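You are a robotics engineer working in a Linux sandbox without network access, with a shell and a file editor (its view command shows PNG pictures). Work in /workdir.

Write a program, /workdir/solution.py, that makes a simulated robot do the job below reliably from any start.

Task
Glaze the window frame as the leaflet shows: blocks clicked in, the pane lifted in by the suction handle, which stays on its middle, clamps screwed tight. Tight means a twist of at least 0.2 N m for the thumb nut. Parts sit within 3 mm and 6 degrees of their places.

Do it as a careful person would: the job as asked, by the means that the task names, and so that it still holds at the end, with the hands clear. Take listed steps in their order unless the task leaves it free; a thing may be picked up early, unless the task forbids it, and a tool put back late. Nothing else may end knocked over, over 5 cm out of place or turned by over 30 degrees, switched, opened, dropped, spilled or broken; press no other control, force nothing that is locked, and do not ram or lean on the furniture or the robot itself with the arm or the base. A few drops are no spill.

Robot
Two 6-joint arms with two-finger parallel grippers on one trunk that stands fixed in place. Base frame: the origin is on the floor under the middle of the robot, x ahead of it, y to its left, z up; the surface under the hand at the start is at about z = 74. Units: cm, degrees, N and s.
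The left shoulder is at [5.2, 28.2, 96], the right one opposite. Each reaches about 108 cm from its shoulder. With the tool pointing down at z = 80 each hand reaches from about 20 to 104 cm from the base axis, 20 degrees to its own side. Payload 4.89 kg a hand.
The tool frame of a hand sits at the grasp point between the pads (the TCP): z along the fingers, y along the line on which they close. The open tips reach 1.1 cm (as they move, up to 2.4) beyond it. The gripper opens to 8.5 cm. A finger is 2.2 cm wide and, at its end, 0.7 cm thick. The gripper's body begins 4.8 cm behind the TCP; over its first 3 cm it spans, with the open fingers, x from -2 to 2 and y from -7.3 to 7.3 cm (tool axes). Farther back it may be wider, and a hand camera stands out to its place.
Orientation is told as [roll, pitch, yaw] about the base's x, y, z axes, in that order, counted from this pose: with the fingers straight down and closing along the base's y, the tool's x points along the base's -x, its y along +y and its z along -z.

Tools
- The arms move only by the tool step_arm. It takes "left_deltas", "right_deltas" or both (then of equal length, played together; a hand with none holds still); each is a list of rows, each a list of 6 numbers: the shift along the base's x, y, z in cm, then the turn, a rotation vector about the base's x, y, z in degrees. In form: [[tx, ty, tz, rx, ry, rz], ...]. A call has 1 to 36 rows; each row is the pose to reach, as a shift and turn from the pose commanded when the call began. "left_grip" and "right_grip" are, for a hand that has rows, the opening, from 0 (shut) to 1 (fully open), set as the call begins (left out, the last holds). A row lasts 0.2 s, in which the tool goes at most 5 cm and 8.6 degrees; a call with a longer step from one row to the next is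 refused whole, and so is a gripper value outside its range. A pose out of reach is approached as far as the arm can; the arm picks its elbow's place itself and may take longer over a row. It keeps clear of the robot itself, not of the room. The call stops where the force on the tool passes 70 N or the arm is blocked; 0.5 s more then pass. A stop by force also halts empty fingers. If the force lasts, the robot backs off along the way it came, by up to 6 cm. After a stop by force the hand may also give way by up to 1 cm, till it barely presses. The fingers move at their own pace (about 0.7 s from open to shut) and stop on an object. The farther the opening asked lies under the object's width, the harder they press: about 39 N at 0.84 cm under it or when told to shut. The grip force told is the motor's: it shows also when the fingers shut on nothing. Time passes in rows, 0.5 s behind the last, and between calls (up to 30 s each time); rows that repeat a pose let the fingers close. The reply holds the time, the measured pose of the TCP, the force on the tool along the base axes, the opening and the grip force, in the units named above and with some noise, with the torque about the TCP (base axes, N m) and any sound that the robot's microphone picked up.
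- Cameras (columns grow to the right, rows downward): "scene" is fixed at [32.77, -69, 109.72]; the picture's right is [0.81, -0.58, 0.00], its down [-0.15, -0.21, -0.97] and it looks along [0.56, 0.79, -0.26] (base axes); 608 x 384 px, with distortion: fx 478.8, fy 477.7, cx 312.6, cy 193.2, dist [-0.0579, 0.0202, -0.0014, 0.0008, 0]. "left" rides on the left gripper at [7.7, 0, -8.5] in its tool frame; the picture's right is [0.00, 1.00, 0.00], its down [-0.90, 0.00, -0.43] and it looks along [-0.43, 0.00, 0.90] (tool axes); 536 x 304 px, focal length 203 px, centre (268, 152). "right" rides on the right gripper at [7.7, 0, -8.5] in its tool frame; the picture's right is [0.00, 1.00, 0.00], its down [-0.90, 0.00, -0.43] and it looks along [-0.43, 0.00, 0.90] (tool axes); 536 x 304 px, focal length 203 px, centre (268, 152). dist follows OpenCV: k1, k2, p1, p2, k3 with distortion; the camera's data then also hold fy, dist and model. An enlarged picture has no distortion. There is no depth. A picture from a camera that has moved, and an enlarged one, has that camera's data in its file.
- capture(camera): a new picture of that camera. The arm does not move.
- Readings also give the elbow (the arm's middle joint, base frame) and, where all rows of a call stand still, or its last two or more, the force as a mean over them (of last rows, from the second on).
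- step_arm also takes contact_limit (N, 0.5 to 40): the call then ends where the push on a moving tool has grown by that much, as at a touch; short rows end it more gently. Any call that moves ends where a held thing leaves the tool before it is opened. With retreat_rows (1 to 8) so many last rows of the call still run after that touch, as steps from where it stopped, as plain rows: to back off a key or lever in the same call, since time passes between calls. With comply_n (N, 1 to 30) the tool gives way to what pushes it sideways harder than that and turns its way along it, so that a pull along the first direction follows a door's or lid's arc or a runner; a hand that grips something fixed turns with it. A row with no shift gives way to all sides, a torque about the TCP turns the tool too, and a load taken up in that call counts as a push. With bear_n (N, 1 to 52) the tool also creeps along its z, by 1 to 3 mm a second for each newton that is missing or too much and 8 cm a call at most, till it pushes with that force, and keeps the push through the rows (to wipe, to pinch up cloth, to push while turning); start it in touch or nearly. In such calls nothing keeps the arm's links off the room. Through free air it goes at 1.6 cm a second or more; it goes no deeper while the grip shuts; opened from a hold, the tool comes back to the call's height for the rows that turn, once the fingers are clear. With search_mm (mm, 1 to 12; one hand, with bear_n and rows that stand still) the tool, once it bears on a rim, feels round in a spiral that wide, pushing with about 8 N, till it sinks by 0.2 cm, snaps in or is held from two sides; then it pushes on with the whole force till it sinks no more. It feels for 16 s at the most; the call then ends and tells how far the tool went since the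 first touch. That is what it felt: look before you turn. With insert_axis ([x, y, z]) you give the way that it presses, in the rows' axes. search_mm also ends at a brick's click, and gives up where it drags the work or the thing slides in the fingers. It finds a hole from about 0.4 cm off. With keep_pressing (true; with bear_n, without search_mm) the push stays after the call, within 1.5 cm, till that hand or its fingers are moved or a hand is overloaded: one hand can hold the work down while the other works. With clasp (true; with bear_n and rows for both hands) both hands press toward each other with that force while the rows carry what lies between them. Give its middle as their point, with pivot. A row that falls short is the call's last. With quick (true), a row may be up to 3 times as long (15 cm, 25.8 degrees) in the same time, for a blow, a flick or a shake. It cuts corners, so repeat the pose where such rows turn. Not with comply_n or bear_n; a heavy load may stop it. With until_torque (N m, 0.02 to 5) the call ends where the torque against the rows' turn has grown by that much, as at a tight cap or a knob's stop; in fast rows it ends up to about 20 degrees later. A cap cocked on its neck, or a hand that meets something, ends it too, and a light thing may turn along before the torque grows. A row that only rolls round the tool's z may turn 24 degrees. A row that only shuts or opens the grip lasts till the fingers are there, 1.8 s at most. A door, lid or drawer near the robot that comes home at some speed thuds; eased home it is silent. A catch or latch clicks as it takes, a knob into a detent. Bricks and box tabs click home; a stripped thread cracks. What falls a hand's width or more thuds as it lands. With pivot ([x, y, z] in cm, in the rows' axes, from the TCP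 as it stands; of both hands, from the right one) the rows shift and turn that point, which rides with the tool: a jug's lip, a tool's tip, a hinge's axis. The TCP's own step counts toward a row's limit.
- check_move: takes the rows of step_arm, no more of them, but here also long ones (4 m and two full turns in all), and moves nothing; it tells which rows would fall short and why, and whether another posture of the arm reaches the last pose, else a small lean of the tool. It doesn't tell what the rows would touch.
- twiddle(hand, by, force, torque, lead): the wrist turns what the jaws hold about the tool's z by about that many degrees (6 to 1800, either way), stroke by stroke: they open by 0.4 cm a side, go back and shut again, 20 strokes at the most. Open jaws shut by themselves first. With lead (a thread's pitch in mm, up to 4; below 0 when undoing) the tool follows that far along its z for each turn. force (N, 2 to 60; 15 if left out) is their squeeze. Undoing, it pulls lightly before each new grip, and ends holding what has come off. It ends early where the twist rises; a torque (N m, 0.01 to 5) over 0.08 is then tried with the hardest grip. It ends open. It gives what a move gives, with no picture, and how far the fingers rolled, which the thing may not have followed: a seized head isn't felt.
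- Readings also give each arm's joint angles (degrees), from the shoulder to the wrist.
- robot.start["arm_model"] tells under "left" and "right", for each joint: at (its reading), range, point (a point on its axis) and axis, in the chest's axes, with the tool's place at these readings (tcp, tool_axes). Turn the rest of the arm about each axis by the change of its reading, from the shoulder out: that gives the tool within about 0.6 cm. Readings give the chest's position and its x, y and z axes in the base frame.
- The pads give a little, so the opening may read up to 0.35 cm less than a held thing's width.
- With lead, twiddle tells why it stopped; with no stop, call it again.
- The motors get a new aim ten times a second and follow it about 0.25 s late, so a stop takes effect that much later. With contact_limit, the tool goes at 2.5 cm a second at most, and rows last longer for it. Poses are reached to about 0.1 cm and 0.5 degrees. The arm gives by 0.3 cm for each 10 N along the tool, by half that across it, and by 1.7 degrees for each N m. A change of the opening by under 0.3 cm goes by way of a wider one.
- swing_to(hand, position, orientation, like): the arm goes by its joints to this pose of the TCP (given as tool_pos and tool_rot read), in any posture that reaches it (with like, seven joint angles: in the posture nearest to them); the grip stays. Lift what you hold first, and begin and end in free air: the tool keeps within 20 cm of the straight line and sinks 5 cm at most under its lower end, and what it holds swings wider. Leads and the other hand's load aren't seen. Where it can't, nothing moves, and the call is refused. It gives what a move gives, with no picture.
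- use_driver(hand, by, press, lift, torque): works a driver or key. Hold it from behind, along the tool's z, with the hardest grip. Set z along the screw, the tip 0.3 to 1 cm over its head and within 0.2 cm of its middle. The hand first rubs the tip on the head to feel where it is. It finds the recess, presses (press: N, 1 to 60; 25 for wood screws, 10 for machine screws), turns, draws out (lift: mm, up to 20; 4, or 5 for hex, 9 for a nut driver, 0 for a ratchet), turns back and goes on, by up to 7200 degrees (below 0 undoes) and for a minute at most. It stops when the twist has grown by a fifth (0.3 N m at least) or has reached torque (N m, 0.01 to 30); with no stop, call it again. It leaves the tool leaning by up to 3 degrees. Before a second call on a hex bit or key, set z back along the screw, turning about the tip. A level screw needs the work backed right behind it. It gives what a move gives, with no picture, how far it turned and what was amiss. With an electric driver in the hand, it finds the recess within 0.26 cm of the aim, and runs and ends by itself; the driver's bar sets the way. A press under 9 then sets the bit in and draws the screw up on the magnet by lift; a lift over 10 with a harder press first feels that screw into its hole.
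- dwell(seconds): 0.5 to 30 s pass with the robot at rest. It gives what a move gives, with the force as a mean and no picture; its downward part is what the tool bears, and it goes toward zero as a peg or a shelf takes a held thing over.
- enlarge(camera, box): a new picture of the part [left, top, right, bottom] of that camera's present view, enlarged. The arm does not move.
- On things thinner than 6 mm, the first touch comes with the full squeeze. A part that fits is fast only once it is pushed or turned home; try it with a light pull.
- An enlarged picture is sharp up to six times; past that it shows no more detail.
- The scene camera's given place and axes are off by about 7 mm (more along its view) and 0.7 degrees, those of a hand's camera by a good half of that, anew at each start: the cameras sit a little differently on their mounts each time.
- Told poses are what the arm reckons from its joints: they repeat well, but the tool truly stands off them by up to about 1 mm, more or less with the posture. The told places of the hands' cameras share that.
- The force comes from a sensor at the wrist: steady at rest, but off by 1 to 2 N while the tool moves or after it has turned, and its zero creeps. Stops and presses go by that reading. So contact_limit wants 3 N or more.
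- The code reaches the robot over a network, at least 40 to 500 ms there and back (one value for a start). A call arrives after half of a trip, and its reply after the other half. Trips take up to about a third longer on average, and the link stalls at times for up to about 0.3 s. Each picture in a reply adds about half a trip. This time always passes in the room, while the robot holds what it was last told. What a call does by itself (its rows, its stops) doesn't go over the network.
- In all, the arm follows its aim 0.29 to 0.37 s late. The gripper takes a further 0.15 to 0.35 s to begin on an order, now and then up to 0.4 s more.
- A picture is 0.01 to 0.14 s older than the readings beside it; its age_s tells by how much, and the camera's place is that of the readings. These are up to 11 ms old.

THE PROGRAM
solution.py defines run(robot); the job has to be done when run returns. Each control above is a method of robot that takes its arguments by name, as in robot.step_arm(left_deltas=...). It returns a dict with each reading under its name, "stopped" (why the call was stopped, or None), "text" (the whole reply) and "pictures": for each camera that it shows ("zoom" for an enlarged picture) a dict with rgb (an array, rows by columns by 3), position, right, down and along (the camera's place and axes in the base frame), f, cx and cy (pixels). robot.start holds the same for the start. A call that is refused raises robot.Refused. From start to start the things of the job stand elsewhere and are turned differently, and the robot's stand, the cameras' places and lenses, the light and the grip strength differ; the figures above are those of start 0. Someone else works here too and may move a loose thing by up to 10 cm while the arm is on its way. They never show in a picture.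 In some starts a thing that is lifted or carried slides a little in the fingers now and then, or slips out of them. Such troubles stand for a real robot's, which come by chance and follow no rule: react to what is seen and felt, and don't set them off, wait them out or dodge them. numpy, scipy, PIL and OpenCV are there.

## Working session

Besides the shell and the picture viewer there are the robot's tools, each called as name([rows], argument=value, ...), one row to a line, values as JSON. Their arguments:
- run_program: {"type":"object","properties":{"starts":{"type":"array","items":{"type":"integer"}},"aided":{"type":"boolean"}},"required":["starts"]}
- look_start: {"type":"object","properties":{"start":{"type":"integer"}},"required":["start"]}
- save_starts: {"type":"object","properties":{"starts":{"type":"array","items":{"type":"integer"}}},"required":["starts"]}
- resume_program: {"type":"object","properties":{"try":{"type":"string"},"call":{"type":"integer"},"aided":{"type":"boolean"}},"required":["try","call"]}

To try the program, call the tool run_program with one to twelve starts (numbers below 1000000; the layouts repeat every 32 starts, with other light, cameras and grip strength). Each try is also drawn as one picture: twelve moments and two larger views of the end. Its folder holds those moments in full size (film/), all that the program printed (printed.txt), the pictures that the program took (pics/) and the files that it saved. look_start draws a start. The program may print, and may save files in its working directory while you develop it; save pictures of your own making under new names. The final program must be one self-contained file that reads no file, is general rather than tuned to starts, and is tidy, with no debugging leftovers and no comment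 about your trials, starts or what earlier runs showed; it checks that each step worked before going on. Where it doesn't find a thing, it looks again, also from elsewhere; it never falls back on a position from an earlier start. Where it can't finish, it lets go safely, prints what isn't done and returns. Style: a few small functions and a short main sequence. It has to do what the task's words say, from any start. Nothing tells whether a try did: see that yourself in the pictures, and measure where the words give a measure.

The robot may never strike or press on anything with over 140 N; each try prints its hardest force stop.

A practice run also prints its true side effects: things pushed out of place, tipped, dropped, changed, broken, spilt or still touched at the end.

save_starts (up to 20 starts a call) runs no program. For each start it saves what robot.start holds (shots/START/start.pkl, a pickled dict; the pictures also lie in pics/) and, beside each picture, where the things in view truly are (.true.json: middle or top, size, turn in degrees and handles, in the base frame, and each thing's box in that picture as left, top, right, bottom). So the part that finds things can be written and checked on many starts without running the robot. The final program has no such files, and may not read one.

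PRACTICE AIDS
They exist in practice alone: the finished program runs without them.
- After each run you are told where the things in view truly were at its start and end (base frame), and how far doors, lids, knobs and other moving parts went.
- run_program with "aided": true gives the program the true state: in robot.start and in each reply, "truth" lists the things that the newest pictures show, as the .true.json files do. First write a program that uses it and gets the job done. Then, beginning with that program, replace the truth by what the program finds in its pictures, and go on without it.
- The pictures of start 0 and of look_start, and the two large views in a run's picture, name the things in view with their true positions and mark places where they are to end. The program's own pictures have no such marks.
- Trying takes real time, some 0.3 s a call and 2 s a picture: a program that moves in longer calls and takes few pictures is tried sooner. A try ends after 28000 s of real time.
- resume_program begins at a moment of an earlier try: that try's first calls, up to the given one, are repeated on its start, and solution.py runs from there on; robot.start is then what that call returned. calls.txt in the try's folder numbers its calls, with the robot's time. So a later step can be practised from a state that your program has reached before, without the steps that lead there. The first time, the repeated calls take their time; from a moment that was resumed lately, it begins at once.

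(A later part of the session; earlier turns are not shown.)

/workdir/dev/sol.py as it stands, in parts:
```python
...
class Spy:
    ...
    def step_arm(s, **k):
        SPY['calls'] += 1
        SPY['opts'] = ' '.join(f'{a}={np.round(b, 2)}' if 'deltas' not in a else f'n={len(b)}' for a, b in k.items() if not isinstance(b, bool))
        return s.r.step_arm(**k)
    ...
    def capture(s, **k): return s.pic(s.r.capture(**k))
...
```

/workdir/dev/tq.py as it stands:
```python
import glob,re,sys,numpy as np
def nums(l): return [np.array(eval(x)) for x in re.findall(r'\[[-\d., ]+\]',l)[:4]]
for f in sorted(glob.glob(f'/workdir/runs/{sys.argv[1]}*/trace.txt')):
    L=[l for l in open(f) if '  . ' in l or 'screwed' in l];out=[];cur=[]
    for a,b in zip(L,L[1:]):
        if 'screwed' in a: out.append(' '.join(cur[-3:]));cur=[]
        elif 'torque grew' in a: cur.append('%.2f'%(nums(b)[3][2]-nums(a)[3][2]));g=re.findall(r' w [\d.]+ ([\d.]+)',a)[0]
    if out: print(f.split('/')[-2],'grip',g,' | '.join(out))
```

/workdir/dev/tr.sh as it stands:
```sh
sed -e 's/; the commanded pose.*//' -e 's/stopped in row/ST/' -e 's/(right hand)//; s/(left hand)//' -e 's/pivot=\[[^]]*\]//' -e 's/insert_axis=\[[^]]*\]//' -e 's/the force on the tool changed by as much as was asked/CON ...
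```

run_program(starts=[99,105,128,130,132,134,136,138,140,141,142,143], aided=true)

```text
start 99: the program ran to its end; ended at 1386 s after 566 calls; force stops 0; side effects: none; picture: runs/025_start99/film.png
truly, at the start (base frame, cm): black-edged pane middle [89.5, 26.3, 78.7], turned -90.0 degrees; suction handle middle [67.8, 14.8, 76.6], turned -98.0 degrees; glass clamp middle [99.0, -32.7, 74.6], turned 16.0 degrees; glass clamp middle [83.2, -47.6, 74.6], turned 91.0 degrees; glass clamp middle [106.4, -35.1, 74.6], turned 43.0 degrees; glass clamp middle [85.3, -59.3, 74.6], turned 31.0 degrees; setting block middle [88.5, -34.1, 74.8], turned 150.0 degrees; thumb nut middle [70.1, -31.9, 74.8], turned 123.0 degrees; setting block middle [81.0, -25.2, 74.8], turned 24.0 degrees; thumb nut middle [76.9, -50.0, 74.8], turned 108.0 degrees; setting block middle [83.2, -32.7, 74.8], turned 47.0 degrees; thumb nut middle [90.0, -47.8, 74.8], turned -133.0 degrees; setting block middle [85.4, -38.6, 74.8], turned -28.0 degrees; thumb nut middle [92.1, -26.1, 74.8], turned -11.0 degrees
truly, at the end (base frame, cm): black-edged pane middle [85.5, -4.7, 78.9], turned -90.0 degrees; suction handle middle [85.5, -4.0, 81.7], turned -90.0 degrees; glass clamp middle [77.1, 0.6, 79.7], turned -90.0 degrees; glass clamp middle [93.8, 0.6, 79.7], turned 90.0 degrees; glass clamp middle [77.2, -10.0, 79.7], turned -90.0 degrees; glass clamp middle [93.8, -7.9, 79.7], turned 90.0 degrees; setting block middle [79.8, -10.0, 77.9], turned 90.0 degrees; thumb nut middle [95.2, 0.6, 81.1], turned 163.0 degrees; setting block middle [91.2, -8.0, 77.9], turned 90.0 degrees; thumb nut middle [95.2, -8.0, 81.1], turned 164.0 degrees; setting block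 middle [91.2, 0.6, 77.9], turned 90.0 degrees; thumb nut middle [75.8, 0.6, 81.1], turned 23.0 degrees; thumb nut middle [75.8, -10.0, 81.1], turned 134.0 degrees
Beginning this step anew: stopped in row 11 (right hand): the held thing left the tool; the commanded pose is now the measured one
All parts are fitted.
clock 1385.4 calls 566 pics 83 cpu 60

start 105: the program ran to its end; ended at 1207 s after 547 calls; force stops 0; side effects: none; picture: runs/025_start105/film.png
truly, at the start (base frame, cm): black-edged pane middle [84.5, 31.3, 78.7], turned -90.0 degrees; suction handle middle [65.5, 27.8, 76.9], turned -30.0 degrees; glass clamp middle [84.1, -22.8, 74.6], turned -38.0 degrees; glass clamp middle [85.6, -31.6, 74.6], turned 111.0 degrees; glass clamp middle [100.9, -36.5, 74.6], turned 0.0 degrees; glass clamp middle [80.9, -41.2, 74.6], turned 24.0 degrees; setting block middle [73.0, -20.9, 74.8], turned 139.0 degrees; thumb nut middle [66.0, -35.8, 74.8], turned 123.0 degrees; setting block middle [66.5, -25.3, 74.8], turned -40.0 degrees; thumb nut middle [94.6, -18.0, 74.8], turned 127.0 degrees; setting block middle [77.8, -22.8, 74.8], turned 73.0 degrees; thumb nut middle [71.3, -51.5, 74.8], turned -155.0 degrees; setting block middle [79.8, -35.0, 74.8], turned 90.0 degrees; thumb nut middle [65.7, -18.2, 74.8], turned 77.0 degrees
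truly, at the end (base frame, cm): black-edged pane middle [80.5, 0.4, 78.9], turned -90.0 degrees; suction handle middle [80.5, 1.0, 81.7], turned 90.0 degrees; glass clamp middle [72.1, 5.6, 79.7], turned -90.0 degrees; glass clamp middle [88.9, 5.6, 79.7], turned 90.0 degrees; glass clamp middle [72.1, -4.9, 79.7], turned -90.0 degrees; glass clamp middle [89.0, -3.0, 79.7], turned 90.0 degrees; thumb nut middle [90.2, -3.0, 81.1], turned -168.0 degrees; thumb nut middle [70.8, -5.0, 81.1], turned -71.0 degrees; setting block middle [74.8, -5.0, 77.9], turned 90.0 degrees; thumb nut middle [70.8, 5.6, 81.1], turned 32.0 degrees; setting block middle [86.2, -3.0, 77.9], turned 90.0 degrees; thumb nut middle [90.2, 5.6, 81.1], turned 96.0 degrees
Beginning this step anew: the glass clamp did not go home
All parts are fitted.
clock 1206.6 calls 547 pics 81 cpu 48

start 128: the program ran to its end; ended at 1317 s after 510 calls; force stops 0; side effects: none; picture: runs/025_start128/film.png
truly, at the start (base frame, cm): black-edged pane middle [84.5, 41.3, 78.7], turned -90.0 degrees; suction handle middle [68.4, 34.8, 76.9], turned 173.0 degrees; glass clamp middle [91.8, -17.5, 74.6], turned 155.0 degrees; glass clamp middle [78.6, -20.2, 74.6], turned -83.0 degrees; glass clamp middle [101.4, -15.8, 74.6], turned 76.0 degrees; glass clamp middle [99.4, -25.0, 74.6], turned -61.0 degrees; setting block middle [78.9, -9.6, 74.8], turned -10.0 degrees; thumb nut middle [92.7, -31.7, 74.8], turned -56.0 degrees; setting block middle [63.8, 0.1, 74.8], turned -22.0 degrees; thumb nut middle [87.8, -24.2, 74.8], turned -86.0 degrees; setting block middle [73.9, -12.4, 74.8], turned -62.0 degrees; thumb nut middle [62.0, -11.8, 74.8], turned 69.0 degrees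; setting block middle [86.7, -14.9, 74.8], turned 145.0 degrees; thumb nut middle [78.1, -31.6, 74.8], turned 63.0 degrees
truly, at the end (base frame, cm): black-edged pane middle [80.5, 10.4, 78.9], turned -90.0 degrees; suction handle middle [80.5, 10.9, 81.7], turned -89.0 degrees; glass clamp middle [88.8, 7.1, 79.7], turned 90.0 degrees; glass clamp middle [89.0, 15.6, 79.7], turned 90.0 degrees; glass clamp middle [72.2, 4.9, 79.7], turned -90.0 degrees; glass clamp middle [72.1, 15.6, 79.7], turned -90.0 degrees; thumb nut middle [70.8, 5.0, 81.1], turned 112.0 degrees; thumb nut middle [70.8, 15.6, 81.1], turned 80.0 degrees; setting block middle [86.2, 7.0, 77.9], turned -90.0 degrees; thumb nut middle [90.2, 15.6, 81.1], turned -126.0 degrees; setting block middle [74.8, 5.0, 77.9], turned 90.0 degrees; thumb nut middle [90.2, 7.0, 81.1], turned 122.0 degrees
All parts are fitted.
clock 1316.5 calls 510 pics 72 cpu 47

start 130: the program ran to its end; ended at 1437 s after 631 calls; force stops 0; side effects: none; picture: runs/025_start130/film.png
truly, at the start (base frame, cm): black-edged pane middle [89.5, 31.3, 78.7], turned -90.0 degrees; suction handle middle [68.6, 17.7, 76.6], turned 63.0 degrees; glass clamp middle [106.8, -13.8, 74.6], turned -56.0 degrees; glass clamp middle [90.3, -34.3, 74.6], turned -127.0 degrees; glass clamp middle [94.7, -23.4, 74.6], turned -141.0 degrees; glass clamp middle [103.6, -31.0, 74.6], turned 73.0 degrees; setting block middle [86.9, -22.3, 74.8], turned 49.0 degrees; thumb nut middle [74.8, -23.2, 74.8], turned 34.0 degrees; setting block middle [80.6, -21.7, 74.8], turned -2.0 degrees; thumb nut middle [78.9, -37.5, 74.8], turned -21.0 degrees; setting block middle [67.5, -20.0, 74.8], turned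 120.0 degrees; thumb nut middle [67.9, -15.3, 74.8], turned 123.0 degrees; setting block middle [77.5, -28.3, 74.8], turned -101.0 degrees; thumb nut middle [84.5, -47.3, 74.8], turned 157.0 degrees
truly, at the end (base frame, cm): black-edged pane middle [85.5, 0.4, 78.9], turned -90.0 degrees; suction handle middle [85.5, 1.0, 81.7], turned 90.0 degrees; glass clamp middle [77.2, -5.0, 79.7], turned -90.0 degrees; glass clamp middle [93.8, -3.0, 79.7], turned 90.0 degrees; glass clamp middle [77.2, 5.5, 79.7], turned -91.0 degrees; glass clamp middle [93.8, 5.6, 79.7], turned 90.0 degrees; setting block middle [79.8, 5.6, 77.9], turned 91.0 degrees; thumb nut middle [95.2, -3.0, 81.1], turned 67.0 degrees; setting block middle [79.8, -5.0, 77.9], turned -90.0 degrees; thumb nut middle [75.8, 5.6, 81.1], turned 148.0 degrees; setting block middle [91.2, 5.6, 77.9], turned 90.0 degrees; thumb nut middle [95.2, 5.6, 81.1], turned 164.0 degrees; setting block middle [91.2, -3.0, 77.9], turned -90.0 degrees; thumb nut middle [75.8, -5.0, 81.1], turned -38.0 degrees
Beginning this step anew: the glass clamp did not go home
Beginning this step anew: the glass clamp did not go home
All parts are fitted.
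clock 1436.5 calls 631 pics 98 cpu 61

start 132: the program ran to its end; ended at 1344 s after 565 calls; force stops 0; side effects: none; picture: runs/025_start132/film.png
truly, at the start (base frame, cm): black-edged pane middle [84.5, 31.3, 78.7], turned -90.0 degrees; suction handle middle [62.9, 17.2, 76.6], turned -171.0 degrees; glass clamp middle [91.9, -21.3, 74.6], turned -124.0 degrees; glass clamp middle [85.0, -28.0, 74.6], turned 85.0 degrees; glass clamp middle [97.0, -29.9, 74.6], turned -74.0 degrees; glass clamp middle [83.6, -34.7, 74.6], turned 60.0 degrees; setting block middle [85.9, -22.7, 74.8], turned -85.0 degrees; thumb nut middle [58.9, -9.1, 74.8], turned 62.0 degrees; setting block middle [63.2, -14.5, 74.8], turned -123.0 degrees; thumb nut middle [62.1, -21.0, 74.8], turned 120.0 degrees; setting block middle [73.4, -25.5, 74.8], turned 111.0 degrees; thumb nut middle [77.8, -18.5, 74.8], turned 108.0 degrees; setting block middle [72.9, -20.7, 74.8], turned -116.0 degrees; thumb nut middle [100.8, -36.1, 74.8], turned 6.0 degrees
truly, at the end (base frame, cm): black-edged pane middle [80.5, 0.4, 78.9], turned -90.0 degrees; suction handle middle [80.5, 1.0, 81.7], turned -90.0 degrees; glass clamp middle [72.0, -5.0, 79.7], turned -90.0 degrees; glass clamp middle [88.8, 5.6, 79.7], turned 90.0 degrees; glass clamp middle [72.2, 5.6, 79.7], turned -90.0 degrees; glass clamp middle [88.9, -3.0, 79.7], turned 90.0 degrees; setting block middle [74.8, -5.0, 77.9], turned -90.0 degrees; thumb nut middle [90.2, 5.6, 81.1], turned 98.0 degrees; thumb nut middle [90.2, -3.0, 81.1], turned 167.0 degrees; setting block middle [86.2, -3.0, 77.9], turned 90.0 degrees; thumb nut middle [70.8, 5.6, 81.1], turned -174.0 degrees; thumb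 nut middle [70.8, -5.0, 81.1], turned 162.0 degrees
Beginning this step anew: the glass clamp did not go home
Beginning this step anew: the thumb nut is not where it was
Beginning this step anew: the thumb nut is not where it was
All parts are fitted.
clock 1343.7 calls 565 pics 92 cpu 48

start 134: the program ran to its end; ended at 1299 s after 592 calls; force stops 0; side effects: none; picture: runs/025_start134/film.png
truly, at the start (base frame, cm): black-edged pane middle [89.5, 21.3, 78.7], turned -90.0 degrees; suction handle middle [66.1, 6.3, 76.6], turned -176.0 degrees; glass clamp middle [100.7, -30.0, 74.6], turned 3.0 degrees; glass clamp middle [98.3, -39.0, 74.6], turned -34.0 degrees; glass clamp middle [83.7, -42.6, 74.6], turned 147.0 degrees; glass clamp middle [92.1, -51.1, 74.6], turned -78.0 degrees; setting block middle [84.6, -32.3, 74.8], turned 65.0 degrees; thumb nut middle [89.1, -35.2, 74.8], turned 23.0 degrees; setting block middle [68.4, -26.2, 74.8], turned 0.0 degrees; thumb nut middle [71.2, -50.8, 74.8], turned -41.0 degrees; setting block middle [71.1, -38.8, 74.8], turned -91.0 degrees; thumb nut middle [69.3, -30.4, 74.8], turned -26.0 degrees; setting block middle [76.7, -36.0, 74.8], turned -39.0 degrees; thumb nut middle [101.6, -56.5, 74.8], turned -152.0 degrees
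truly, at the end (base frame, cm): black-edged pane middle [85.4, -9.7, 78.9], turned -90.0 degrees; suction handle middle [85.5, -9.0, 81.7], turned 90.0 degrees; glass clamp middle [93.9, -13.0, 79.7], turned 90.0 degrees; glass clamp middle [77.2, -4.4, 79.7], turned -90.0 degrees; glass clamp middle [77.1, -14.9, 79.7], turned -90.0 degrees; glass clamp middle [93.8, -4.5, 79.7], turned 91.0 degrees; setting block middle [79.8, -15.0, 77.9], turned 90.0 degrees; thumb nut middle [75.8, -4.4, 81.1], turned 179.0 degrees; thumb nut middle [95.2, -13.0, 81.1], turned 17.0 degrees; thumb nut middle [75.8, -15.0, 81.1], turned 8.0 degrees
Beginning this step anew: stopped in row 12 (right hand): the held thing left the tool; the commanded pose is now the measured one
All parts are fitted.
clock 1299.2 calls 592 pics 86 cpu 59

start 136: the program ran to its end; ended at 1385 s after 510 calls; force stops 0; side effects: none; picture: runs/025_start136/film.png
truly, at the start (base frame, cm): black-edged pane middle [89.5, 21.3, 78.7], turned -90.0 degrees; suction handle middle [72.9, 19.4, 76.9], turned 105.0 degrees; glass clamp middle [93.9, -33.1, 74.6], turned 100.0 degrees; glass clamp middle [87.1, -40.3, 74.6], turned 119.0 degrees; glass clamp middle [93.3, -48.0, 74.6], turned 96.0 degrees; glass clamp middle [101.2, -48.8, 74.6], turned -29.0 degrees; setting block middle [83.3, -30.3, 74.8], turned -109.0 degrees; thumb nut middle [81.6, -59.4, 74.8], turned -76.0 degrees; setting block middle [69.3, -23.3, 74.8], turned -48.0 degrees; thumb nut middle [68.1, -27.6, 74.8], turned -179.0 degrees; setting block middle [75.3, -34.0, 74.8], turned 79.0 degrees; thumb nut middle [82.4, -47.1, 74.8], turned 125.0 degrees; setting block middle [71.8, -38.1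, 74.8], turned -51.0 degrees; thumb nut middle [72.1, -45.8, 74.8], turned -77.0 degrees
truly, at the end (base frame, cm): black-edged pane middle [85.5, -9.6, 78.9], turned -90.0 degrees; suction handle middle [85.5, -8.9, 81.7], turned 90.0 degrees; glass clamp middle [93.9, -13.0, 79.7], turned 90.0 degrees; glass clamp middle [93.8, -4.4, 79.7], turned 90.0 degrees; glass clamp middle [77.0, -4.4, 79.7], turned -90.0 degrees; glass clamp middle [77.1, -15.0, 79.7], turned -90.0 degrees; setting block middle [79.8, -15.0, 77.9], turned -90.0 degrees; thumb nut middle [75.8, -15.0, 81.1], turned 104.0 degrees; thumb nut middle [95.2, -4.4, 81.1], turned -128.0 degrees; thumb nut middle [75.8, -4.4, 81.1], turned -80.0 degrees; thumb nut middle [95.2, -13.0, 81.1], turned -22.0 degrees
All parts are fitted.
clock 1384.8 calls 510 pics 70 cpu 45

start 138: the program ran to its end; ended at 1335 s after 598 calls; force stops 0; side effects: none; picture: runs/025_start138/film.png
truly, at the start (base frame, cm): black-edged pane middle [84.5, 31.3, 78.7], turned -90.0 degrees; suction handle middle [62.5, 14.9, 76.6], turned 19.0 degrees; glass clamp middle [93.7, -19.0, 74.6], turned 54.0 degrees; glass clamp middle [82.5, -33.7, 74.6], turned 157.0 degrees; glass clamp middle [103.1, -34.7, 74.6], turned 162.0 degrees; glass clamp middle [89.6, -48.4, 74.6], turned -180.0 degrees; setting block middle [76.9, -19.7, 74.8], turned -84.0 degrees; thumb nut middle [81.0, -43.7, 74.8], turned 88.0 degrees; setting block middle [82.4, -22.0, 74.8], turned -45.0 degrees; thumb nut middle [69.7, -26.7, 74.8], turned 128.0 degrees; setting block middle [62.7, -31.1, 74.8], turned -67.0 degrees; thumb nut middle [63.4, -4.6, 74.8], turned 136.0 degrees; setting block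 middle [77.0, -30.8, 74.8], turned 90.0 degrees; thumb nut middle [62.6, -15.8, 74.8], turned 1.0 degrees
truly, at the end (base frame, cm): black-edged pane middle [80.5, 0.3, 78.9], turned -90.0 degrees; suction handle middle [80.5, 0.9, 81.7], turned 90.0 degrees; glass clamp middle [72.2, -4.9, 79.7], turned -90.0 degrees; glass clamp middle [88.9, 5.5, 79.7], turned 90.0 degrees; glass clamp middle [72.2, 5.6, 79.7], turned -90.0 degrees; glass clamp middle [88.8, -3.1, 79.7], turned 90.0 degrees; thumb nut middle [70.8, -5.0, 81.1], turned -73.0 degrees; setting block middle [74.8, -5.0, 77.9], turned -90.0 degrees; thumb nut middle [70.8, 5.6, 81.1], turned -71.0 degrees; thumb nut middle [90.2, 5.6, 81.1], turned 167.0 degrees; setting block middle [86.2, -3.0, 77.9], turned 90.0 degrees; thumb nut middle [90.2, -3.0, 81.1], turned 40.0 degrees
Beginning this step anew: the glass clamp did not go home
Beginning this step anew: stopped in row 13 (right hand): the held thing left the tool; the commanded pose is now the measured one
Beginning this step anew: stopped in row 14 (right hand): the held thing left the tool; the commanded pose is now the measured one
All parts are fitted.
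clock 1334.7 calls 598 pics 101 cpu 66

start 140: the program ran to its end; ended at 1178 s after 511 calls; force stops 0; side effects: none; picture: runs/025_start140/film.png
truly, at the start (base frame, cm): black-edged pane middle [84.5, 31.3, 78.7], turned -90.0 degrees; suction handle middle [70.5, 19.8, 76.6], turned 104.0 degrees; glass clamp middle [95.4, -23.6, 74.6], turned -171.0 degrees; glass clamp middle [100.9, -31.2, 74.6], turned -154.0 degrees; glass clamp middle [98.0, -39.2, 74.6], turned -66.0 degrees; glass clamp middle [90.9, -53.9, 74.6], turned -128.0 degrees; setting block middle [76.3, -20.6, 74.8], turned -123.0 degrees; thumb nut middle [64.9, -36.4, 74.8], turned 107.0 degrees; setting block middle [71.9, -25.4, 74.8], turned 124.0 degrees; thumb nut middle [65.3, -23.1, 74.8], turned 117.0 degrees; setting block middle [79.6, -33.3, 74.8], turned -103.0 degrees; thumb nut middle [84.8, -37.1, 74.8], turned 6.0 degrees; setting block middle [90.1, -34.3, 74.8], turned 42.0 degrees; thumb nut middle [86.9, -24.6, 74.8], turned -40.0 degrees
truly, at the end (base frame, cm): black-edged pane middle [80.5, 0.4, 78.9], turned -90.0 degrees; suction handle middle [80.5, 0.9, 81.7], turned -90.0 degrees; glass clamp middle [88.9, -3.1, 79.7], turned 90.0 degrees; glass clamp middle [72.2, -5.0, 79.7], turned -90.0 degrees; glass clamp middle [72.2, 5.6, 79.7], turned -90.0 degrees; glass clamp middle [88.8, 5.5, 79.7], turned 90.0 degrees; thumb nut middle [90.2, -3.0, 81.1], turned 152.0 degrees; thumb nut middle [90.2, 5.6, 81.1], turned 160.0 degrees; setting block middle [86.2, -3.0, 77.9], turned -90.0 degrees; thumb nut middle [70.8, 5.6, 81.1], turned 168.0 degrees; setting block middle [74.8, -5.0, 77.9], turned 90.0 degrees;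 thumb nut middle [70.8, -5.0, 81.1], turned 110.0 degrees
All parts are fitted.
clock 1177.9 calls 511 pics 75 cpu 43

start 141: the program ran to its end; ended at 1321 s after 599 calls; force stops 0; side effects: none; picture: runs/025_start141/film.png
truly, at the start (base frame, cm): black-edged pane middle [84.5, 26.3, 78.7], turned -90.0 degrees; suction handle middle [67.8, 19.4, 76.9], turned -115.0 degrees; glass clamp middle [97.0, -25.5, 74.6], turned 81.0 degrees; glass clamp middle [93.9, -34.2, 74.6], turned 104.0 degrees; glass clamp middle [104.4, -29.1, 74.6], turned 171.0 degrees; glass clamp middle [98.9, -51.8, 74.6], turned 27.0 degrees; setting block middle [76.1, -26.9, 74.8], turned -165.0 degrees; thumb nut middle [67.5, -37.6, 74.8], turned 15.0 degrees; setting block middle [72.6, -30.9, 74.8], turned -137.0 degrees; thumb nut middle [84.4, -29.1, 74.8], turned -38.0 degrees; setting block middle [65.3, -30.7, 74.8], turned -1.0 degrees; thumb nut middle [78.0, -48.4, 74.8], turned 121.0 degrees; setting block middle [82.9, -36.1, 74.8], turned -71.0 degrees; thumb nut middle [62.8, -46.0, 74.8], turned -140.0 degrees
truly, at the end (base frame, cm): black-edged pane middle [80.5, -4.6, 78.9], turned -90.0 degrees; suction handle middle [80.5, -4.0, 81.7], turned 90.0 degrees; glass clamp middle [89.0, -8.0, 79.7], turned 90.0 degrees; glass clamp middle [88.8, 0.6, 79.7], turned 90.0 degrees; glass clamp middle [72.0, -10.0, 79.7], turned -90.0 degrees; glass clamp middle [72.1, 0.6, 79.7], turned -90.0 degrees; thumb nut middle [90.2, -8.0, 81.1], turned 94.0 degrees; thumb nut middle [70.8, 0.6, 81.1], turned 112.0 degrees; thumb nut middle [70.8, -10.0, 81.1], turned -8.0 degrees; setting block middle [74.8, 0.6, 77.9], turned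 -90.0 degrees; thumb nut middle [90.2, 0.6, 81.1], turned -63.0 degrees
Beginning this step anew: the glass clamp is not where it was
Beginning this step anew: stopped in row 3 (right hand): the held thing left the tool; the commanded pose is now the measured one
All parts are fitted.
clock 1321.1 calls 599 pics 90 cpu 63

start 142: the program ran to its end; ended at 1155 s after 509 calls; force stops 0; side effects: none; picture: runs/025_start142/film.png
truly, at the start (base frame, cm): black-edged pane middle [84.5, 31.3, 78.7], turned -90.0 degrees; suction handle middle [65.0, 26.2, 76.9], turned 54.0 degrees; glass clamp middle [79.2, -23.9, 74.6], turned -35.0 degrees; glass clamp middle [89.0, -22.5, 74.6], turned 41.0 degrees; glass clamp middle [102.8, -28.9, 74.6], turned -140.0 degrees; glass clamp middle [74.1, -41.5, 74.6], turned -1.0 degrees; setting block middle [76.0, -18.1, 74.8], turned 21.0 degrees; thumb nut middle [64.2, -26.2, 74.8], turned 75.0 degrees; setting block middle [62.4, -17.5, 74.8], turned -114.0 degrees; thumb nut middle [86.1, -37.8, 74.8], turned 88.0 degrees; setting block middle [73.4, -23.1, 74.8], turned -48.0 degrees; thumb nut middle [68.5, -38.5, 74.8], turned 79.0 degrees; setting block middle [84.5, -29.4, 74.8], turned -88.0 degrees; thumb nut middle [101.1, -36.4, 74.8], turned 47.0 degrees
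truly, at the end (base frame, cm): black-edged pane middle [80.5, 0.4, 78.9], turned -90.0 degrees; suction handle middle [80.5, 1.0, 81.7], turned 90.0 degrees; glass clamp middle [89.0, -2.9, 79.7], turned 90.0 degrees; glass clamp middle [72.1, 5.6, 79.7], turned -90.0 degrees; glass clamp middle [72.0, -4.9, 79.7], turned -90.0 degrees; glass clamp middle [88.8, 5.6, 79.7], turned 90.0 degrees; setting block middle [74.8, -5.0, 77.9], turned 90.0 degrees; thumb nut middle [90.2, 5.6, 81.1], turned 130.0 degrees; thumb nut middle [70.8, 5.6, 81.1], turned -107.0 degrees; setting block middle [86.2, -3.0, 77.9], turned -90.0 degrees; thumb nut middle [90.2, -3.0, 81.1], turned 143.0 degrees; thumb nut middle [70.8, -5.0, 81.1], turned -155.0 degrees
All parts are fitted.
clock 1155.2 calls 509 pics 71 cpu 43

start 143: the program ran to its end; ended at 1151 s after 504 calls; force stops 0; side effects: none; picture: runs/025_start143/film.png
truly, at the start (base frame, cm): black-edged pane middle [84.5, 26.3, 78.7], turned -90.0 degrees; suction handle middle [63.9, 17.5, 76.6], turned -43.0 degrees; glass clamp middle [86.4, -27.9, 74.6], turned -93.0 degrees; glass clamp middle [87.2, -32.9, 74.6], turned -58.0 degrees; glass clamp middle [79.3, -40.6, 74.6], turned -5.0 degrees; glass clamp middle [91.6, -48.5, 74.6], turned 4.0 degrees; setting block middle [72.9, -26.7, 74.8], turned 111.0 degrees; thumb nut middle [66.3, -36.7, 74.8], turned -9.0 degrees; setting block middle [62.7, -17.5, 74.8], turned -126.0 degrees; thumb nut middle [60.8, -23.9, 74.8], turned -98.0 degrees; setting block middle [69.8, -31.0, 74.8], turned -128.0 degrees; thumb nut middle [66.4, -52.1, 74.8], turned 35.0 degrees; setting block middle [80.5, -32.4, 74.8], turned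 -102.0 degrees; thumb nut middle [63.5, -46.1, 74.8], turned 175.0 degrees
truly, at the end (base frame, cm): black-edged pane middle [80.6, -4.7, 78.9], turned -90.0 degrees; suction handle middle [80.6, -4.1, 81.7], turned -90.0 degrees; glass clamp middle [88.9, 0.6, 79.7], turned 90.0 degrees; glass clamp middle [72.2, 0.6, 79.7], turned -90.0 degrees; glass clamp middle [88.9, -8.0, 79.7], turned 90.0 degrees; glass clamp middle [72.0, -10.0, 79.7], turned -90.0 degrees; setting block middle [74.8, 0.6, 77.9], turned 90.0 degrees; thumb nut middle [90.2, -8.0, 81.1], turned 66.0 degrees; setting block middle [86.2, 0.6, 77.9], turned -90.0 degrees; thumb nut middle [90.2, 0.6, 81.1], turned -62.0 degrees; setting block middle [86.2, -8.0, 77.9], turned -90.0 degrees; thumb nut middle [70.8, 0.6, 81.1], turned -160.0 degrees; thumb nut middle [70.8, -10.0, 81.1], turned -28.0 degrees
Beginning this step anew: the thumb nut is not where it was
All parts are fitted.
clock 1151.3 calls 504 pics 75 cpu 42
```

```bash
cd /workdir && python3 dev/tq.py 025; for s in runs/025*; do echo -n "$s: "; grep -E '\] (screwed)' $s/trace.txt | awk '{printf "%d a%d last %d %s | ",$5,$6,$7,$8}'; echo; done; sh dev/tr.sh 025_start105 | grep -v ' res ' | grep -B34 -A3 'did not go home' | cut -c1-220
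```

```text
025_start105 grip 30.9 0.09 0.26 0.19 | 0.26 0.15 0.07 | 0.31 0.15 0.17 | 0.22 0.27 0.09
025_start128 grip 39.9 0.23 0.27 0.33 | 0.35 0.31 0.32 | 0.33 0.35 0.32 | 0.34 0.23 0.26
025_start130 grip 23.0 0.16 0.31 0.15 | 0.14 0.28 | 0.20 0.23 | 0.31 0.17
025_start132 grip 39.7 0.17 0.34 0.21 | 0.25 0.24 0.32 | 0.10 0.26 0.18 | 0.17 0.32 0.27
025_start134 grip 40.7 0.23 0.29 0.23 | 0.31 0.15 0.23 | 0.31 0.28 0.29 | 0.32 0.11 0.11
025_start136 grip 24.3 0.29 0.22 0.35 | 0.18 0.09 0.29 | 0.37 0.28 0.20 | 0.27 0.18 0.20
025_start138 grip 44.0 0.30 0.32 0.21 | 0.33 0.16 0.33 | 0.32 0.23 0.40 | 0.35 0.32 0.35
025_start140 grip 37.8 0.20 0.23 0.32 | 0.26 0.27 0.32 | 0.32 0.29 0.36 | 0.34 0.16 0.29
025_start141 grip 19.9 0.22 0.20 0.17 | 0.22 0.05 0.08 | 0.15 0.05 0.15 | 0.22 0.23 0.19
025_start142 grip 26.9 0.24 0.22 0.23 | 0.24 0.24 0.18 | 0.15 0.28 0.10 | 0.24 0.22 0.16
025_start143 grip 36.6 0.20 0.30 0.23 | 0.33 0.27 0.23 | 0.29 0.35 0.13 | 0.32 0.29 0.33
025_start99 grip 42.7 0.32 0.53 0.23 | 0.24 0.18 0.25 | 0.36 0.34 0.24 | 0.35 0.18 0.32
runs/025_start105: 2208 a104 last 11 True | 2214 a120 last 32 True | 2211 a240 last 25 True | 2207 a240 last 24 True | 
runs/025_start128: 2281 a240 last 3 True | 2208 a96 last 4 True | 2371 a240 last 5 True | 2251 a240 last 3 True | 
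runs/025_start130: 2227 a88 last 56 False | 2192 a88 last 56 False | 2221 a240 last 56 False | 2221 a240 last 56 False | 
runs/025_start132: 2206 a104 last 9 True | 2201 a112 last 18 True | 2204 a240 last 14 True | 2250 a240 last 3 True | 
runs/025_start134: 2226 a104 last 14 True | 2197 a88 last 4 True | 2219 a240 last 16 True | 2251 a240 last 5 True | 
runs/025_start136: 2227 a104 last 9 True | 2207 a112 last 18 True | 2220 a240 last 2 True | 2220 a240 last 28 True | 
runs/025_start138: 2207 a96 last 5 True | 2220 a120 last 1 True | 2219 a240 last 1 True | 2224 a240 last 3 True | 
runs/025_start140: 2204 a104 last 11 True | 2225 a120 last 8 True | 2220 a240 last 1 True | 2220 a240 last 0 True | 
runs/025_start141: 2295 a96 last 56 False | 2493 a160 last 56 False | 2426 a240 last 56 False | 2250 a240 last 56 False | 
runs/025_start142: 2269 a120 last 16 True | 2252 a120 last 19 True | 2251 a240 last 11 True | 2220 a240 last 22 True | 
runs/025_start143: 2197 a88 last 6 True | 2234 a168 last 1 True | 2221 a240 last 29 True | 2225 a240 last 9 True | 
runs/025_start99: 2266 a88 last 12 True | 2209 a104 last 16 True | 2219 a240 last 23 True | 2220 a240 last 1 True | 
[322s c173 p56]   . l [61.97,2.04,80.4] [0.0,0.1,-90.1] F [3.1,4.0,0.9] T [-0.69,0.77,0.09] w 3.67 0.0 n=16 left_grip=0.44 
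[322s c174 p57] identify glass clamp 1.0 2.91 [61.95  2.65 74.01] [90.42 -0.    0.  ]
[322s c174 p57]   TRUTH ident glass clamp est-true [0.06 0.07 0.01] dyaw 0.42 tilt est/true 0.0 0 [61.9,1.3,74.6]
[322s c174 p57] hover [-0.06 -0.    0.    0.    0.    0.42]
[325s c175 p57]   . l [61.93,2.1,76.83] [0.1,0.0,-89.5] F [0.5,0.2,0.2] T [-0.03,0.06,0.0] w 3.67 0.0 contact_limit=8 n=3 
[327s c176 p57]   . l [61.94,2.1,76.83] [0.1,0.0,-89.5] F [0.2,0.0,0.3] T [-0.01,0.02,0.0] w 2.2 30.2 n=1 left_grip=0.0 
[328s c177 p57]   . l [61.93,2.11,78.79] [0.0,0.0,-89.5] F [0.3,0.4,-0.5] T [-0.03,0.03,-0.01] w 2.2 30.6 n=4 
[332s c178 p57]   . l [71.34,-4.97,85.22] [0.0,-0.1,-0.1] F [-1.3,-1.6,-0.6] T [0.29,-0.34,-0.05] w 2.2 31.0 n=17 
[332s c179 p58] load [-0.06  0.04  0.23  0.07  0.75 -0.1 ] 0.88
[332s c179 p58]   TRUTH load glass clamp est-true [-0.18 -0.03  0.19] dyaw -0.2 tilt est/true 0.65 0 [72.2,-4.9,83.0]
[334s c180 p58]   . l [71.41,-4.92,84.32] [-0.1,-0.8,0.4] F [-1.3,-2.1,-0.6] T [0.35,-0.35,-0.03] w 2.2 31.0 n=3 
[336s c181 p58]   . l [71.42,-4.92,84.05] [-0.1,-0.8,0.4] F [0.1,0.2,1.0] T [-0.01,0.01,-0.01] w 2.2 30.7 contact_limit=6 n=23 ST 6 : CONTACT
[336s c181 p58] press glass clamp [ 0.03  0.04  2.31 -0.03 -0.05  0.27]
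[340s c182 p58]   . l [71.32,-4.99,82.04] [0.0,0.0,0.3] F [-0.7,0.3,0.9] T [-0.01,-0.07,0.0] w 2.2 30.7 bear_n=6 search_mm=4  n=3 went: [-0.09,-0.07,-2.02] | ST 3 : SANK
[342s c183 p58]   . l [71.32,-4.99,82.04] [0.0,0.0,0.2] F [0.1,0.3,0.6] T [0.01,0.02,-0.03] w 2.2 31.1 contact_limit=6 n=8 ST 4 : CONTACT
[342s c183 p58] press glass clamp [-0.11 -0.02  0.31  0.06  0.75  0.07]
[344s c184 p58]   . l [71.41,-4.98,85.0] [-0.1,-0.6,0.3] F [0.1,0.2,-0.7] T [-0.03,0.01,-0.04] w 2.2 30.9 n=7 
[344s c185 p59] load [-0.04 -0.    0.06 -0.02  0.15 -0.05] 0.94
[344s c185 p59]   TRUTH load glass clamp est-true [-0.24  0.06  0.23] dyaw 0.15 tilt est/true 0.3 1 [72.3,-5.0,82.8]
[345s c186 p59]   . l [71.43,-4.97,84.23] [0.2,-1.1,0.3] F [0.0,-0.2,-0.2] T [0.02,-0.01,-0.02] w 2.2 30.9 n=2 
[347s c187 p59]   . l [71.41,-4.97,84.05] [0.1,-1.0,0.3] F [0.0,-0.1,0.9] T [0.01,0.01,0.0] w 2.2 30.6 contact_limit=6 n=23 ST 6 : CONTACT
[347s c187 p59] press glass clamp [-0.01  0.    2.37  0.15 -0.1   0.12]
[351s c188 p59]   . l [71.31,-4.96,82.02] [-0.2,-0.1,0.2] F [-0.2,-0.6,1.1] T [0.05,0.02,0.0] w 2.2 31.3 bear_n=6 search_mm=4  n=3 went: [-0.1,0.03,-2.02] | ST 3 : SANK
[353s c189 p59]   . l [71.31,-4.96,82.02] [-0.1,-0.1,0.2] F [0.0,-0.2,0.8] T [0.01,0.0,0.0] w 2.2 30.4 contact_limit=6 n=8 ST 4 : CONTACT
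[353s c189 p59] press glass clamp [-0.15  0.01  0.35 -0.05  0.8   0.02]
[355s c190 p59]   . l [71.45,-4.95,84.98] [-0.3,-0.8,0.2] F [0.0,0.5,-0.6] T [-0.08,-0.02,-0.01] w 2.2 30.8 n=7 
[355s c191 p60] load [-0.03 -0.03  0.   -0.1  -0.16 -0.04] 0.91
[355s c191 p60]   TRUTH load glass clamp est-true [-0.23 -0.05  0.22] dyaw 0.0 tilt est/true 0.36 1 [72.3,-4.9,82.8]
[356s c192 p60]   . l [71.43,-4.96,84.2] [0.4,-0.9,0.2] F [-0.1,0.6,-0.5] T [-0.08,-0.01,0.0] w 2.2 30.6 n=2 
[358s c193 p60]   . l [71.45,-4.98,84.06] [0.4,-0.9,0.2] F [0.0,-0.2,0.8] T [0.04,0.04,0.0] w 2.2 31.1 contact_limit=6 n=23 ST 5 : CONTACT
[358s c193 p60] press glass clamp [-0.01 -0.02  2.39  0.35 -0.16 -0.02]
[364s c194 p60]   . l [71.2,-5.07,82.04] [0.4,-0.5,0.1] F [-0.4,-0.3,0.7] T [0.03,0.0,0.0] w 2.2 30.7 bear_n=6 search_mm=4  n=3 went: [-0.25,-0.1,-2.01] | ST 3 : SANK
[365s c195 p60]   . l [71.2,-5.06,82.04] [0.3,-0.5,0.1] F [0.2,0.5,0.6] T [-0.03,0.03,0.0] w 2.2 31.0 contact_limit=6 n=8 ST 4 : CONTACT
[365s c195 p60] press glass clamp [-0.28 -0.1   0.37  0.25  0.24 -0.12]
[365s c195 p60] RETRY the glass clamp did not go home
[369s c196 p60]   . l [61.98,1.95,77.7] [0.3,-0.6,-89.2] F [1.8,2.7,0.3] T [-0.43,0.39,0.03] w 2.2 30.7 n=17 
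[371s c197 p60]   . l [61.93,2.05,76.82] [-0.2,-0.8,-89.7] F [0.3,-0.3,0.1] T [0.03,0.06,0.0] w 2.2 31.2 contact_limit=6 n=6 ST 6 : CONTACT
[372s c198 p60]   . l [61.94,2.05,76.83] [-0.2,-0.8,-89.7] F [0.1,-0.3,0.1] T [0.03,0.03,0.01] w 3.33 0.0 n=1 left_grip=0.39 
```

```bash
cd /workdir && sh dev/tr.sh 025_start141 | grep -v ' res ' | grep -B16 'screwed' | cut -c1-170 | tail -36; cat > solution.py <<'EOF'
import numpy as np
def run(robot):
    def go(rows, **k): return robot.step_arm(right_deltas=rows, **k)
    def turn(a, step=6, **k): return go([[0,0,0,0,0,float(x)] for x in np.linspace(0,a,int(abs(a)/step)+2)[1:]], **k)
    def nut(r):
        t = robot.capture(camera='right')['truth']; p = r['right_tool_pos']
        t = min((x for x in t if 'nut' in x['name']), key=lambda x: np.hypot(x['centre'][0]-p[0], x['centre'][1]-p[1])); return t['yaw']
    def tq(n=6):
        R=[robot.dwell(seconds=0.5) for _ in range(n)]; T=[r['right_ft_torque'][2] for r in R]
        return round(float(np.mean(T)),3), round(float(np.std(T)),3)
    r = robot.dwell(seconds=1); print(r['text']); print('nut', nut(r), 'zero', tq())
    go([[0]*6], right_grip=0); r = turn(56); go([[0]*6], right_grip=.43); print('loosened', nut(r), 'zero', tq())
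    go([[0]*6], right_grip=0)
    for i in range(22):
        r = turn(-4); print(r['right_tool_rot'][2], 'nut', nut(r), r['right_ft_torque'][2], tq(3), r['right_width'], r['right_finger_force'])
    go([[0]*6], right_grip=.43); print('zero', tq())
    for tor in (.25,.35,.5):
        r = robot.twiddle(hand='right', by=90, force=60, torque=tor, lead=1); print(r['text'][-400:], 'nut', nut(r))
EOF
```

```text
--
[1065s c496 p84]   . r [70.86,0.63,83.19] [0.0,-0.2,178.4] F [0.4,0.2,0.0] T [-0.03,0.08,0.02] w 3.65 0.1 n=1 right_grip=0.43 
[1065s c496 p84] stroke 1.67 0.21 0.21
[1066s c497 p84]   . r [70.87,0.63,83.19] [0.0,-0.2,-180.0] F [0.5,0.1,-0.1] T [-0.03,0.08,-0.02] w 3.65 0.0 n=2 
[1067s c498 p84]   . r [70.87,0.62,83.2] [0.0,-0.2,-179.9] F [1.4,0.9,-0.4] T [-0.1,0.06,0.0] w 2.59 19.3 n=4 right_grip=0.0 
[1069s c499 p84]   . r [70.81,0.63,83.19] [0.1,-0.1,156.6] F [-1.6,-0.3,0.5] T [0.07,-0.15,-0.03] w 2.56 19.1 ut=0.25 n=31 ST 6 : the torque grew by the amount asked
[1071s c500 p84]   . r [70.81,0.63,83.2] [0.1,-0.1,156.9] F [-0.7,0.0,0.0] T [-0.01,-0.1,0.02] w 3.68 0.1 n=1 right_grip=0.43 
[1071s c500 p84] stroke 23.37 0.25 0.23
[1072s c501 p84]   . r [70.81,0.64,83.21] [0.1,-0.1,-179.5] F [-0.3,0.1,0.5] T [-0.01,-0.04,0.03] w 3.68 0.2 n=3 
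[1074s c502 p84]   . r [70.86,0.62,83.22] [0.0,0.0,-180.0] F [-0.7,2.2,1.1] T [-0.02,-0.01,0.04] w 2.59 19.6 n=4 right_grip=0.0 
[1077s c503 p84]   . r [70.86,0.59,83.22] [0.0,-0.1,156.1] F [-0.5,-0.5,0.0] T [0.1,-0.05,-0.2] w 2.56 19.5 ut=0.27 n=20 ST 11 : the torque grew by the amount asked
[1078s c504 p84]   . r [70.87,0.59,83.22] [0.0,0.0,156.8] F [-0.1,-0.3,0.0] T [0.04,-0.03,-0.05] w 3.68 0.1 n=1 right_grip=0.43 
[1078s c504 p84] stroke 23.87 0.27 0.36
[1079s c505 p84]   . r [70.87,0.59,83.23] [0.0,0.0,-179.4] F [0.8,-0.4,0.4] T [0.08,0.09,-0.03] w 3.68 0.0 n=3 
[1081s c506 p84]   . r [70.79,0.64,83.17] [0.0,0.0,-179.9] F [0.5,-2.3,0.8] T [-0.04,0.07,0.02] w 2.59 20.2 n=4 right_grip=0.0 
[1087s c507 p84]   . r [70.75,0.68,83.17] [0.0,0.0,123.4] F [-1.6,0.2,0.4] T [0.11,-0.18,0.26] w 2.56 20.0 ut=0.37 n=20 
[1088s c508 p84]   . r [70.8,0.64,83.18] [0.0,0.0,122.8] F [-0.5,-0.8,0.1] T [0.13,-0.08,-0.02] w 3.71 0.1 n=1 right_grip=0.43 
[1088s c508 p84] screwed 2426.75 240 56.57 False
--
[1282s c576 p89]   . r [70.77,-9.93,83.14] [0.2,-0.5,166.9] F [-0.2,-0.1,-1.1] T [0.0,-0.04,0.01] w 3.68 0.1 n=1 right_grip=0.43 
[1282s c576 p89] stroke 13.77 0.21 0.18
[1283s c577 p89]   . r [70.72,-10.04,83.13] [0.2,-0.5,-179.3] F [-0.2,0.4,-0.3] T [-0.08,-0.01,-0.01] w 3.68 0.1 n=2 
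[1285s c578 p89]   . r [70.77,-9.98,83.12] [0.2,-0.5,-179.8] F [-0.5,1.5,-1.3] T [-0.08,-0.07,0.07] w 2.64 19.8 n=4 right_grip=0.0 
[1287s c579 p89]   . r [70.81,-9.99,83.13] [0.1,-0.5,159.1] F [-0.6,-0.4,0.4] T [0.07,-0.08,-0.26] w 2.56 19.8 ut=0.28 n=31 ST 5 : the torque grew by the amount asked
[1288s c580 p89]   . r [70.81,-9.99,83.13] [0.1,-0.5,159.8] F [-0.8,-0.3,1.1] T [0.05,-0.12,-0.03] w 3.68 0.1 n=1 right_grip=0.43 
[1288s c580 p89] stroke 20.87 0.28 0.38
[1290s c581 p89]   . r [70.81,-9.99,83.12] [0.1,-0.5,-179.2] F [-0.4,-0.2,0.3] T [0.03,-0.04,-0.02] w 3.68 0.1 n=3 
[1291s c582 p89]   . r [70.74,-9.98,83.14] [0.1,-0.6,-179.9] F [-0.9,-2.5,0.5] T [0.0,0.02,0.09] w 2.59 19.9 n=4 right_grip=0.0 
[1294s c583 p89]   . r [70.78,-9.98,83.14] [0.0,-0.5,156.5] F [0.0,0.7,0.0] T [-0.05,-0.07,-0.2] w 2.56 19.9 ut=0.21 n=20 ST 11 : the torque grew by the amount asked
[1296s c584 p89]   . r [70.78,-9.98,83.14] [0.0,-0.5,157.1] F [-0.1,0.6,0.1] T [-0.1,-0.02,-0.01] w 3.68 0.0 n=1 right_grip=0.43 
[1296s c584 p89] stroke 23.47 0.21 0.31
[1297s c585 p89]   . r [70.78,-9.98,83.14] [0.0,-0.5,-179.5] F [0.2,0.6,-0.2] T [-0.1,0.02,-0.01] w 3.68 0.0 n=3 
[1298s c586 p89]   . r [70.77,-9.97,83.12] [0.4,-0.9,180.0] F [0.3,0.6,0.1] T [-0.17,0.1,0.04] w 2.59 20.2 n=4 right_grip=0.0 
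[1304s c587 p89]   . r [70.86,-10.05,83.13] [0.4,-0.5,123.5] F [1.7,-1.5,-0.4] T [-0.05,-0.13,0.25] w 2.59 19.5 ut=0.37 n=20 
[1306s c588 p89]   . r [70.83,-10.03,83.22] [0.4,-0.4,123.0] F [-0.9,-0.4,0.5] T [0.03,-0.15,-0.03] w 3.71 0.0 n=1 right_grip=0.43 
[1306s c588 p89] screwed 2250.17 240 56.47 False
```

resume_program(try="025_start141", call=588, aided=true)

```text
start 141: the program ran to its end; ended at 1471 s after 142 calls; force stops 0; side effects: none; picture: runs/026_start141/film.png
truly, at the start (base frame, cm): black-edged pane middle [84.5, 26.3, 78.7], turned -90.0 degrees; suction handle middle [67.8, 19.4, 76.9], turned -115.0 degrees; glass clamp middle [97.0, -25.5, 74.6], turned 81.0 degrees; glass clamp middle [93.9, -34.2, 74.6], turned 104.0 degrees; glass clamp middle [104.4, -29.1, 74.6], turned 171.0 degrees; glass clamp middle [98.9, -51.8, 74.6], turned 27.0 degrees; setting block middle [76.1, -26.9, 74.8], turned -165.0 degrees; thumb nut middle [67.5, -37.6, 74.8], turned 15.0 degrees; setting block middle [72.6, -30.9, 74.8], turned -137.0 degrees; thumb nut middle [84.4, -29.1, 74.8], turned -38.0 degrees; setting block middle [65.3, -30.7, 74.8], turned -1.0 degrees; thumb nut middle [78.0, -48.4, 74.8], turned 121.0 degrees; setting block middle [82.9, -36.1, 74.8], turned -71.0 degrees; thumb nut middle [62.8, -46.0, 74.8], turned -140.0 degrees
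truly, at the end (base frame, cm): black-edged pane middle [80.5, -4.6, 78.9], turned -90.0 degrees; suction handle middle [80.5, -4.0, 81.7], turned 90.0 degrees; glass clamp middle [89.0, -8.0, 79.7], turned 90.0 degrees; glass clamp middle [88.8, 0.6, 79.7], turned 90.0 degrees; glass clamp middle [72.0, -10.0, 79.7], turned -90.0 degrees; glass clamp middle [72.1, 0.6, 79.7], turned -90.0 degrees; setting block middle [74.8, -10.0, 77.9], turned -90.0 degrees; thumb nut middle [90.2, -8.0, 81.1], turned 94.0 degrees; setting block middle [86.2, -8.0, 77.9], turned -90.0 degrees; thumb nut middle [70.8, 0.6, 81.1], turned 112.0 degrees; setting block middle [86.2, 0.6, 77.9], turned 91.0 degrees; thumb nut middle [70.8, -10.0, 81.1], turned -12.0 degrees; setting block middle [74.8, 0.6, 77.9], turned -90.0 degrees; thumb nut middle [90.2, 0.6, 81.1], turned -63.0 degrees; leaflet middle [115.1, 0.1, 87.3], turned -80.0 degrees
rce: 0.1
right_joint angles: [15.5, 41.0, 0.0, 80.7, 121.2, 89.7, -107.5]
right_elbow: [32.7, -33.91, 128.1]
chest position: [0.01, 0.02, 95.98]
chest axes: [[1.0, 0.0, 0.0], [0.0, 1.0, 0.0], [0.0, 0.0, 1.0]]
nut -8.0 zero (-0.017, 0.005)
loosened 42.0 zero (0.002, 0.009)
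175.1 nut 38.0 0.03 (-0.03, 0.0) 2.56 20.1
171.0 nut 34.0 0.03 (-0.003, 0.019) 2.56 19.6
167.3 nut 31.0 0.03 (0.007, 0.026) 2.56 19.9
163.1 nut 27.0 0.05 (0.027, 0.024) 2.56 20.1
159.2 nut 23.0 0.07 (0.007, 0.005) 2.56 20.0
155.0 nut 19.0 0.08 (0.0, 0.008) 2.56 19.8
151.1 nut 15.0 0.08 (-0.01, 0.036) 2.56 19.6
147.3 nut 11.0 0.13 (0.027, 0.017) 2.56 20.4
143.3 nut 7.0 0.09 (0.04, 0.016) 2.56 19.9
139.3 nut 4.0 0.2 (0.047, 0.021) 2.56 20.0
135.4 nut 1.0 0.22 (0.05, 0.024) 2.56 19.7
131.5 nut -2.0 0.23 (0.083, 0.026) 2.56 19.5
127.6 nut -5.0 0.31 (0.083, 0.021) 2.56 19.8
123.6 nut -7.0 0.26 (0.1, 0.022) 2.59 20.2
119.5 nut -8.0 0.18 (0.083, 0.021) 2.59 20.2
115.5 nut -8.0 0.2 (0.057, 0.031) 2.64 19.7
111.4 nut -8.0 0.17 (0.03, 0.033) 2.64 19.8
107.2 nut -8.0 0.11 (0.023, 0.045) 2.64 19.5
103.0 nut -8.0 0.1 (-0.04, 0.016) 2.59 20.5
99.4 nut -8.0 0.05 (-0.03, 0.043) 2.56 20.1
95.6 nut -8.0 0.25 (0.097, 0.031) 2.56 20.0
91.8 nut -9.0 0.25 (0.143, 0.061) 2.59 19.9
zero (-0.023, 0.009)
0.2, 1.5]
right_contact_force: [-2.2, -1.1, -0.8]
right_mean force: [-2.12, -1.44, -0.98]
right_ft_torque: [0.15, -0.44, -0.08]
right_width: 4.0
right_finger_force: 0.0
right_joint angles: [15.5, 40.9, 0.0, 81.0, 121.8, 89.6, 13.9]
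right_elbow: [32.59, -33.91, 128.08]
chest position: [0.01, 0.02, 95.98]
chest axes: [[1.0, 0.0, 0.0], [0.0, 1.0, 0.0], [0.0, 0.0, 1.0]]
fingers rolled: 90.0
strokes: 3 nut -10.0
 -88.6]
right_contact_force: [-2.7, -1.9, -0.7]
right_mean force: [-2.64, -2.15, -0.88]
right_ft_torque: [0.27, -0.59, -0.16]
right_width: 3.87
right_finger_force: 0.0
right_joint angles: [15.4, 40.9, 0.0, 81.1, 121.7, 89.5, 104.0]
right_elbow: [32.59, -33.91, 128.08]
chest position: [0.01, 0.02, 95.98]
chest axes: [[1.0, 0.0, 0.0], [0.0, 1.0, 0.0], [0.0, 0.0, 1.0]]
fingers rolled: 90.0
strokes: 2 nut -11.0
, -118.3]
right_contact_force: [-4.2, -1.2, -1.9]
right_mean force: [-4.06, -1.4, -1.97]
right_ft_torque: [0.18, -0.86, -0.2]
right_width: 3.87
right_finger_force: 0.1
right_joint angles: [15.6, 40.9, 0.0, 81.0, 121.9, 89.7, 133.9]
right_elbow: [32.59, -33.91, 128.08]
chest position: [0.01, 0.02, 95.98]
chest axes: [[1.0, 0.0, 0.0], [0.0, 1.0, 0.0], [0.0, 0.0, 1.0]]
fingers rolled: 90.0
strokes: 2 nut -12.0
```

```bash
cd /workdir && for s in 105 138 142; do grep screwed runs/025_start$s/trace.txt | tail -1; done; cat > solution.py <<'EOF'
import numpy as np
def run(robot):
    def go(rows, **k): return robot.step_arm(right_deltas=rows, **k)
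    def turn(a, step=6, **k): return go([[0,0,0,0,0,float(x)] for x in np.linspace(0,a,int(abs(a)/step)+2)[1:]], **k)
    def nut(r):
        t = robot.capture(camera='right')['truth']; p = r['right_tool_pos']
        t = min((x for x in t if 'nut' in x['name']), key=lambda x: np.hypot(x['centre'][0]-p[0], x['centre'][1]-p[1])); return t['yaw']
    r = turn(-60); y0 = nut(r); rel = lambda r: (y0 - nut(r) + 180) % 360 - 180
    go([[0]*6], right_grip=0); r = turn(50); r = go([[0]*6], right_grip=.43); print('loosened', rel(r), 'zero', r['right_ft_torque'][2])
    go([[0]*6], right_grip=0)
    for i in range(18):
        r = turn(-4); print(f"{rel(r):.0f}:{r['right_ft_torque'][2]}", end=' ')
        if r['right_ft_torque'][2] > .5: break
    r = go([[0]*6], right_grip=.43); print('zero', r['right_ft_torque'][2])
EOF
```

```text
[1191s c536 p80] screwed 2207.36 240 24.13 True
[1319s c587 p100] screwed 2224.11 240 3.6 True
[1139s c498 p70] screwed 2220.49 240 22.22 True
```

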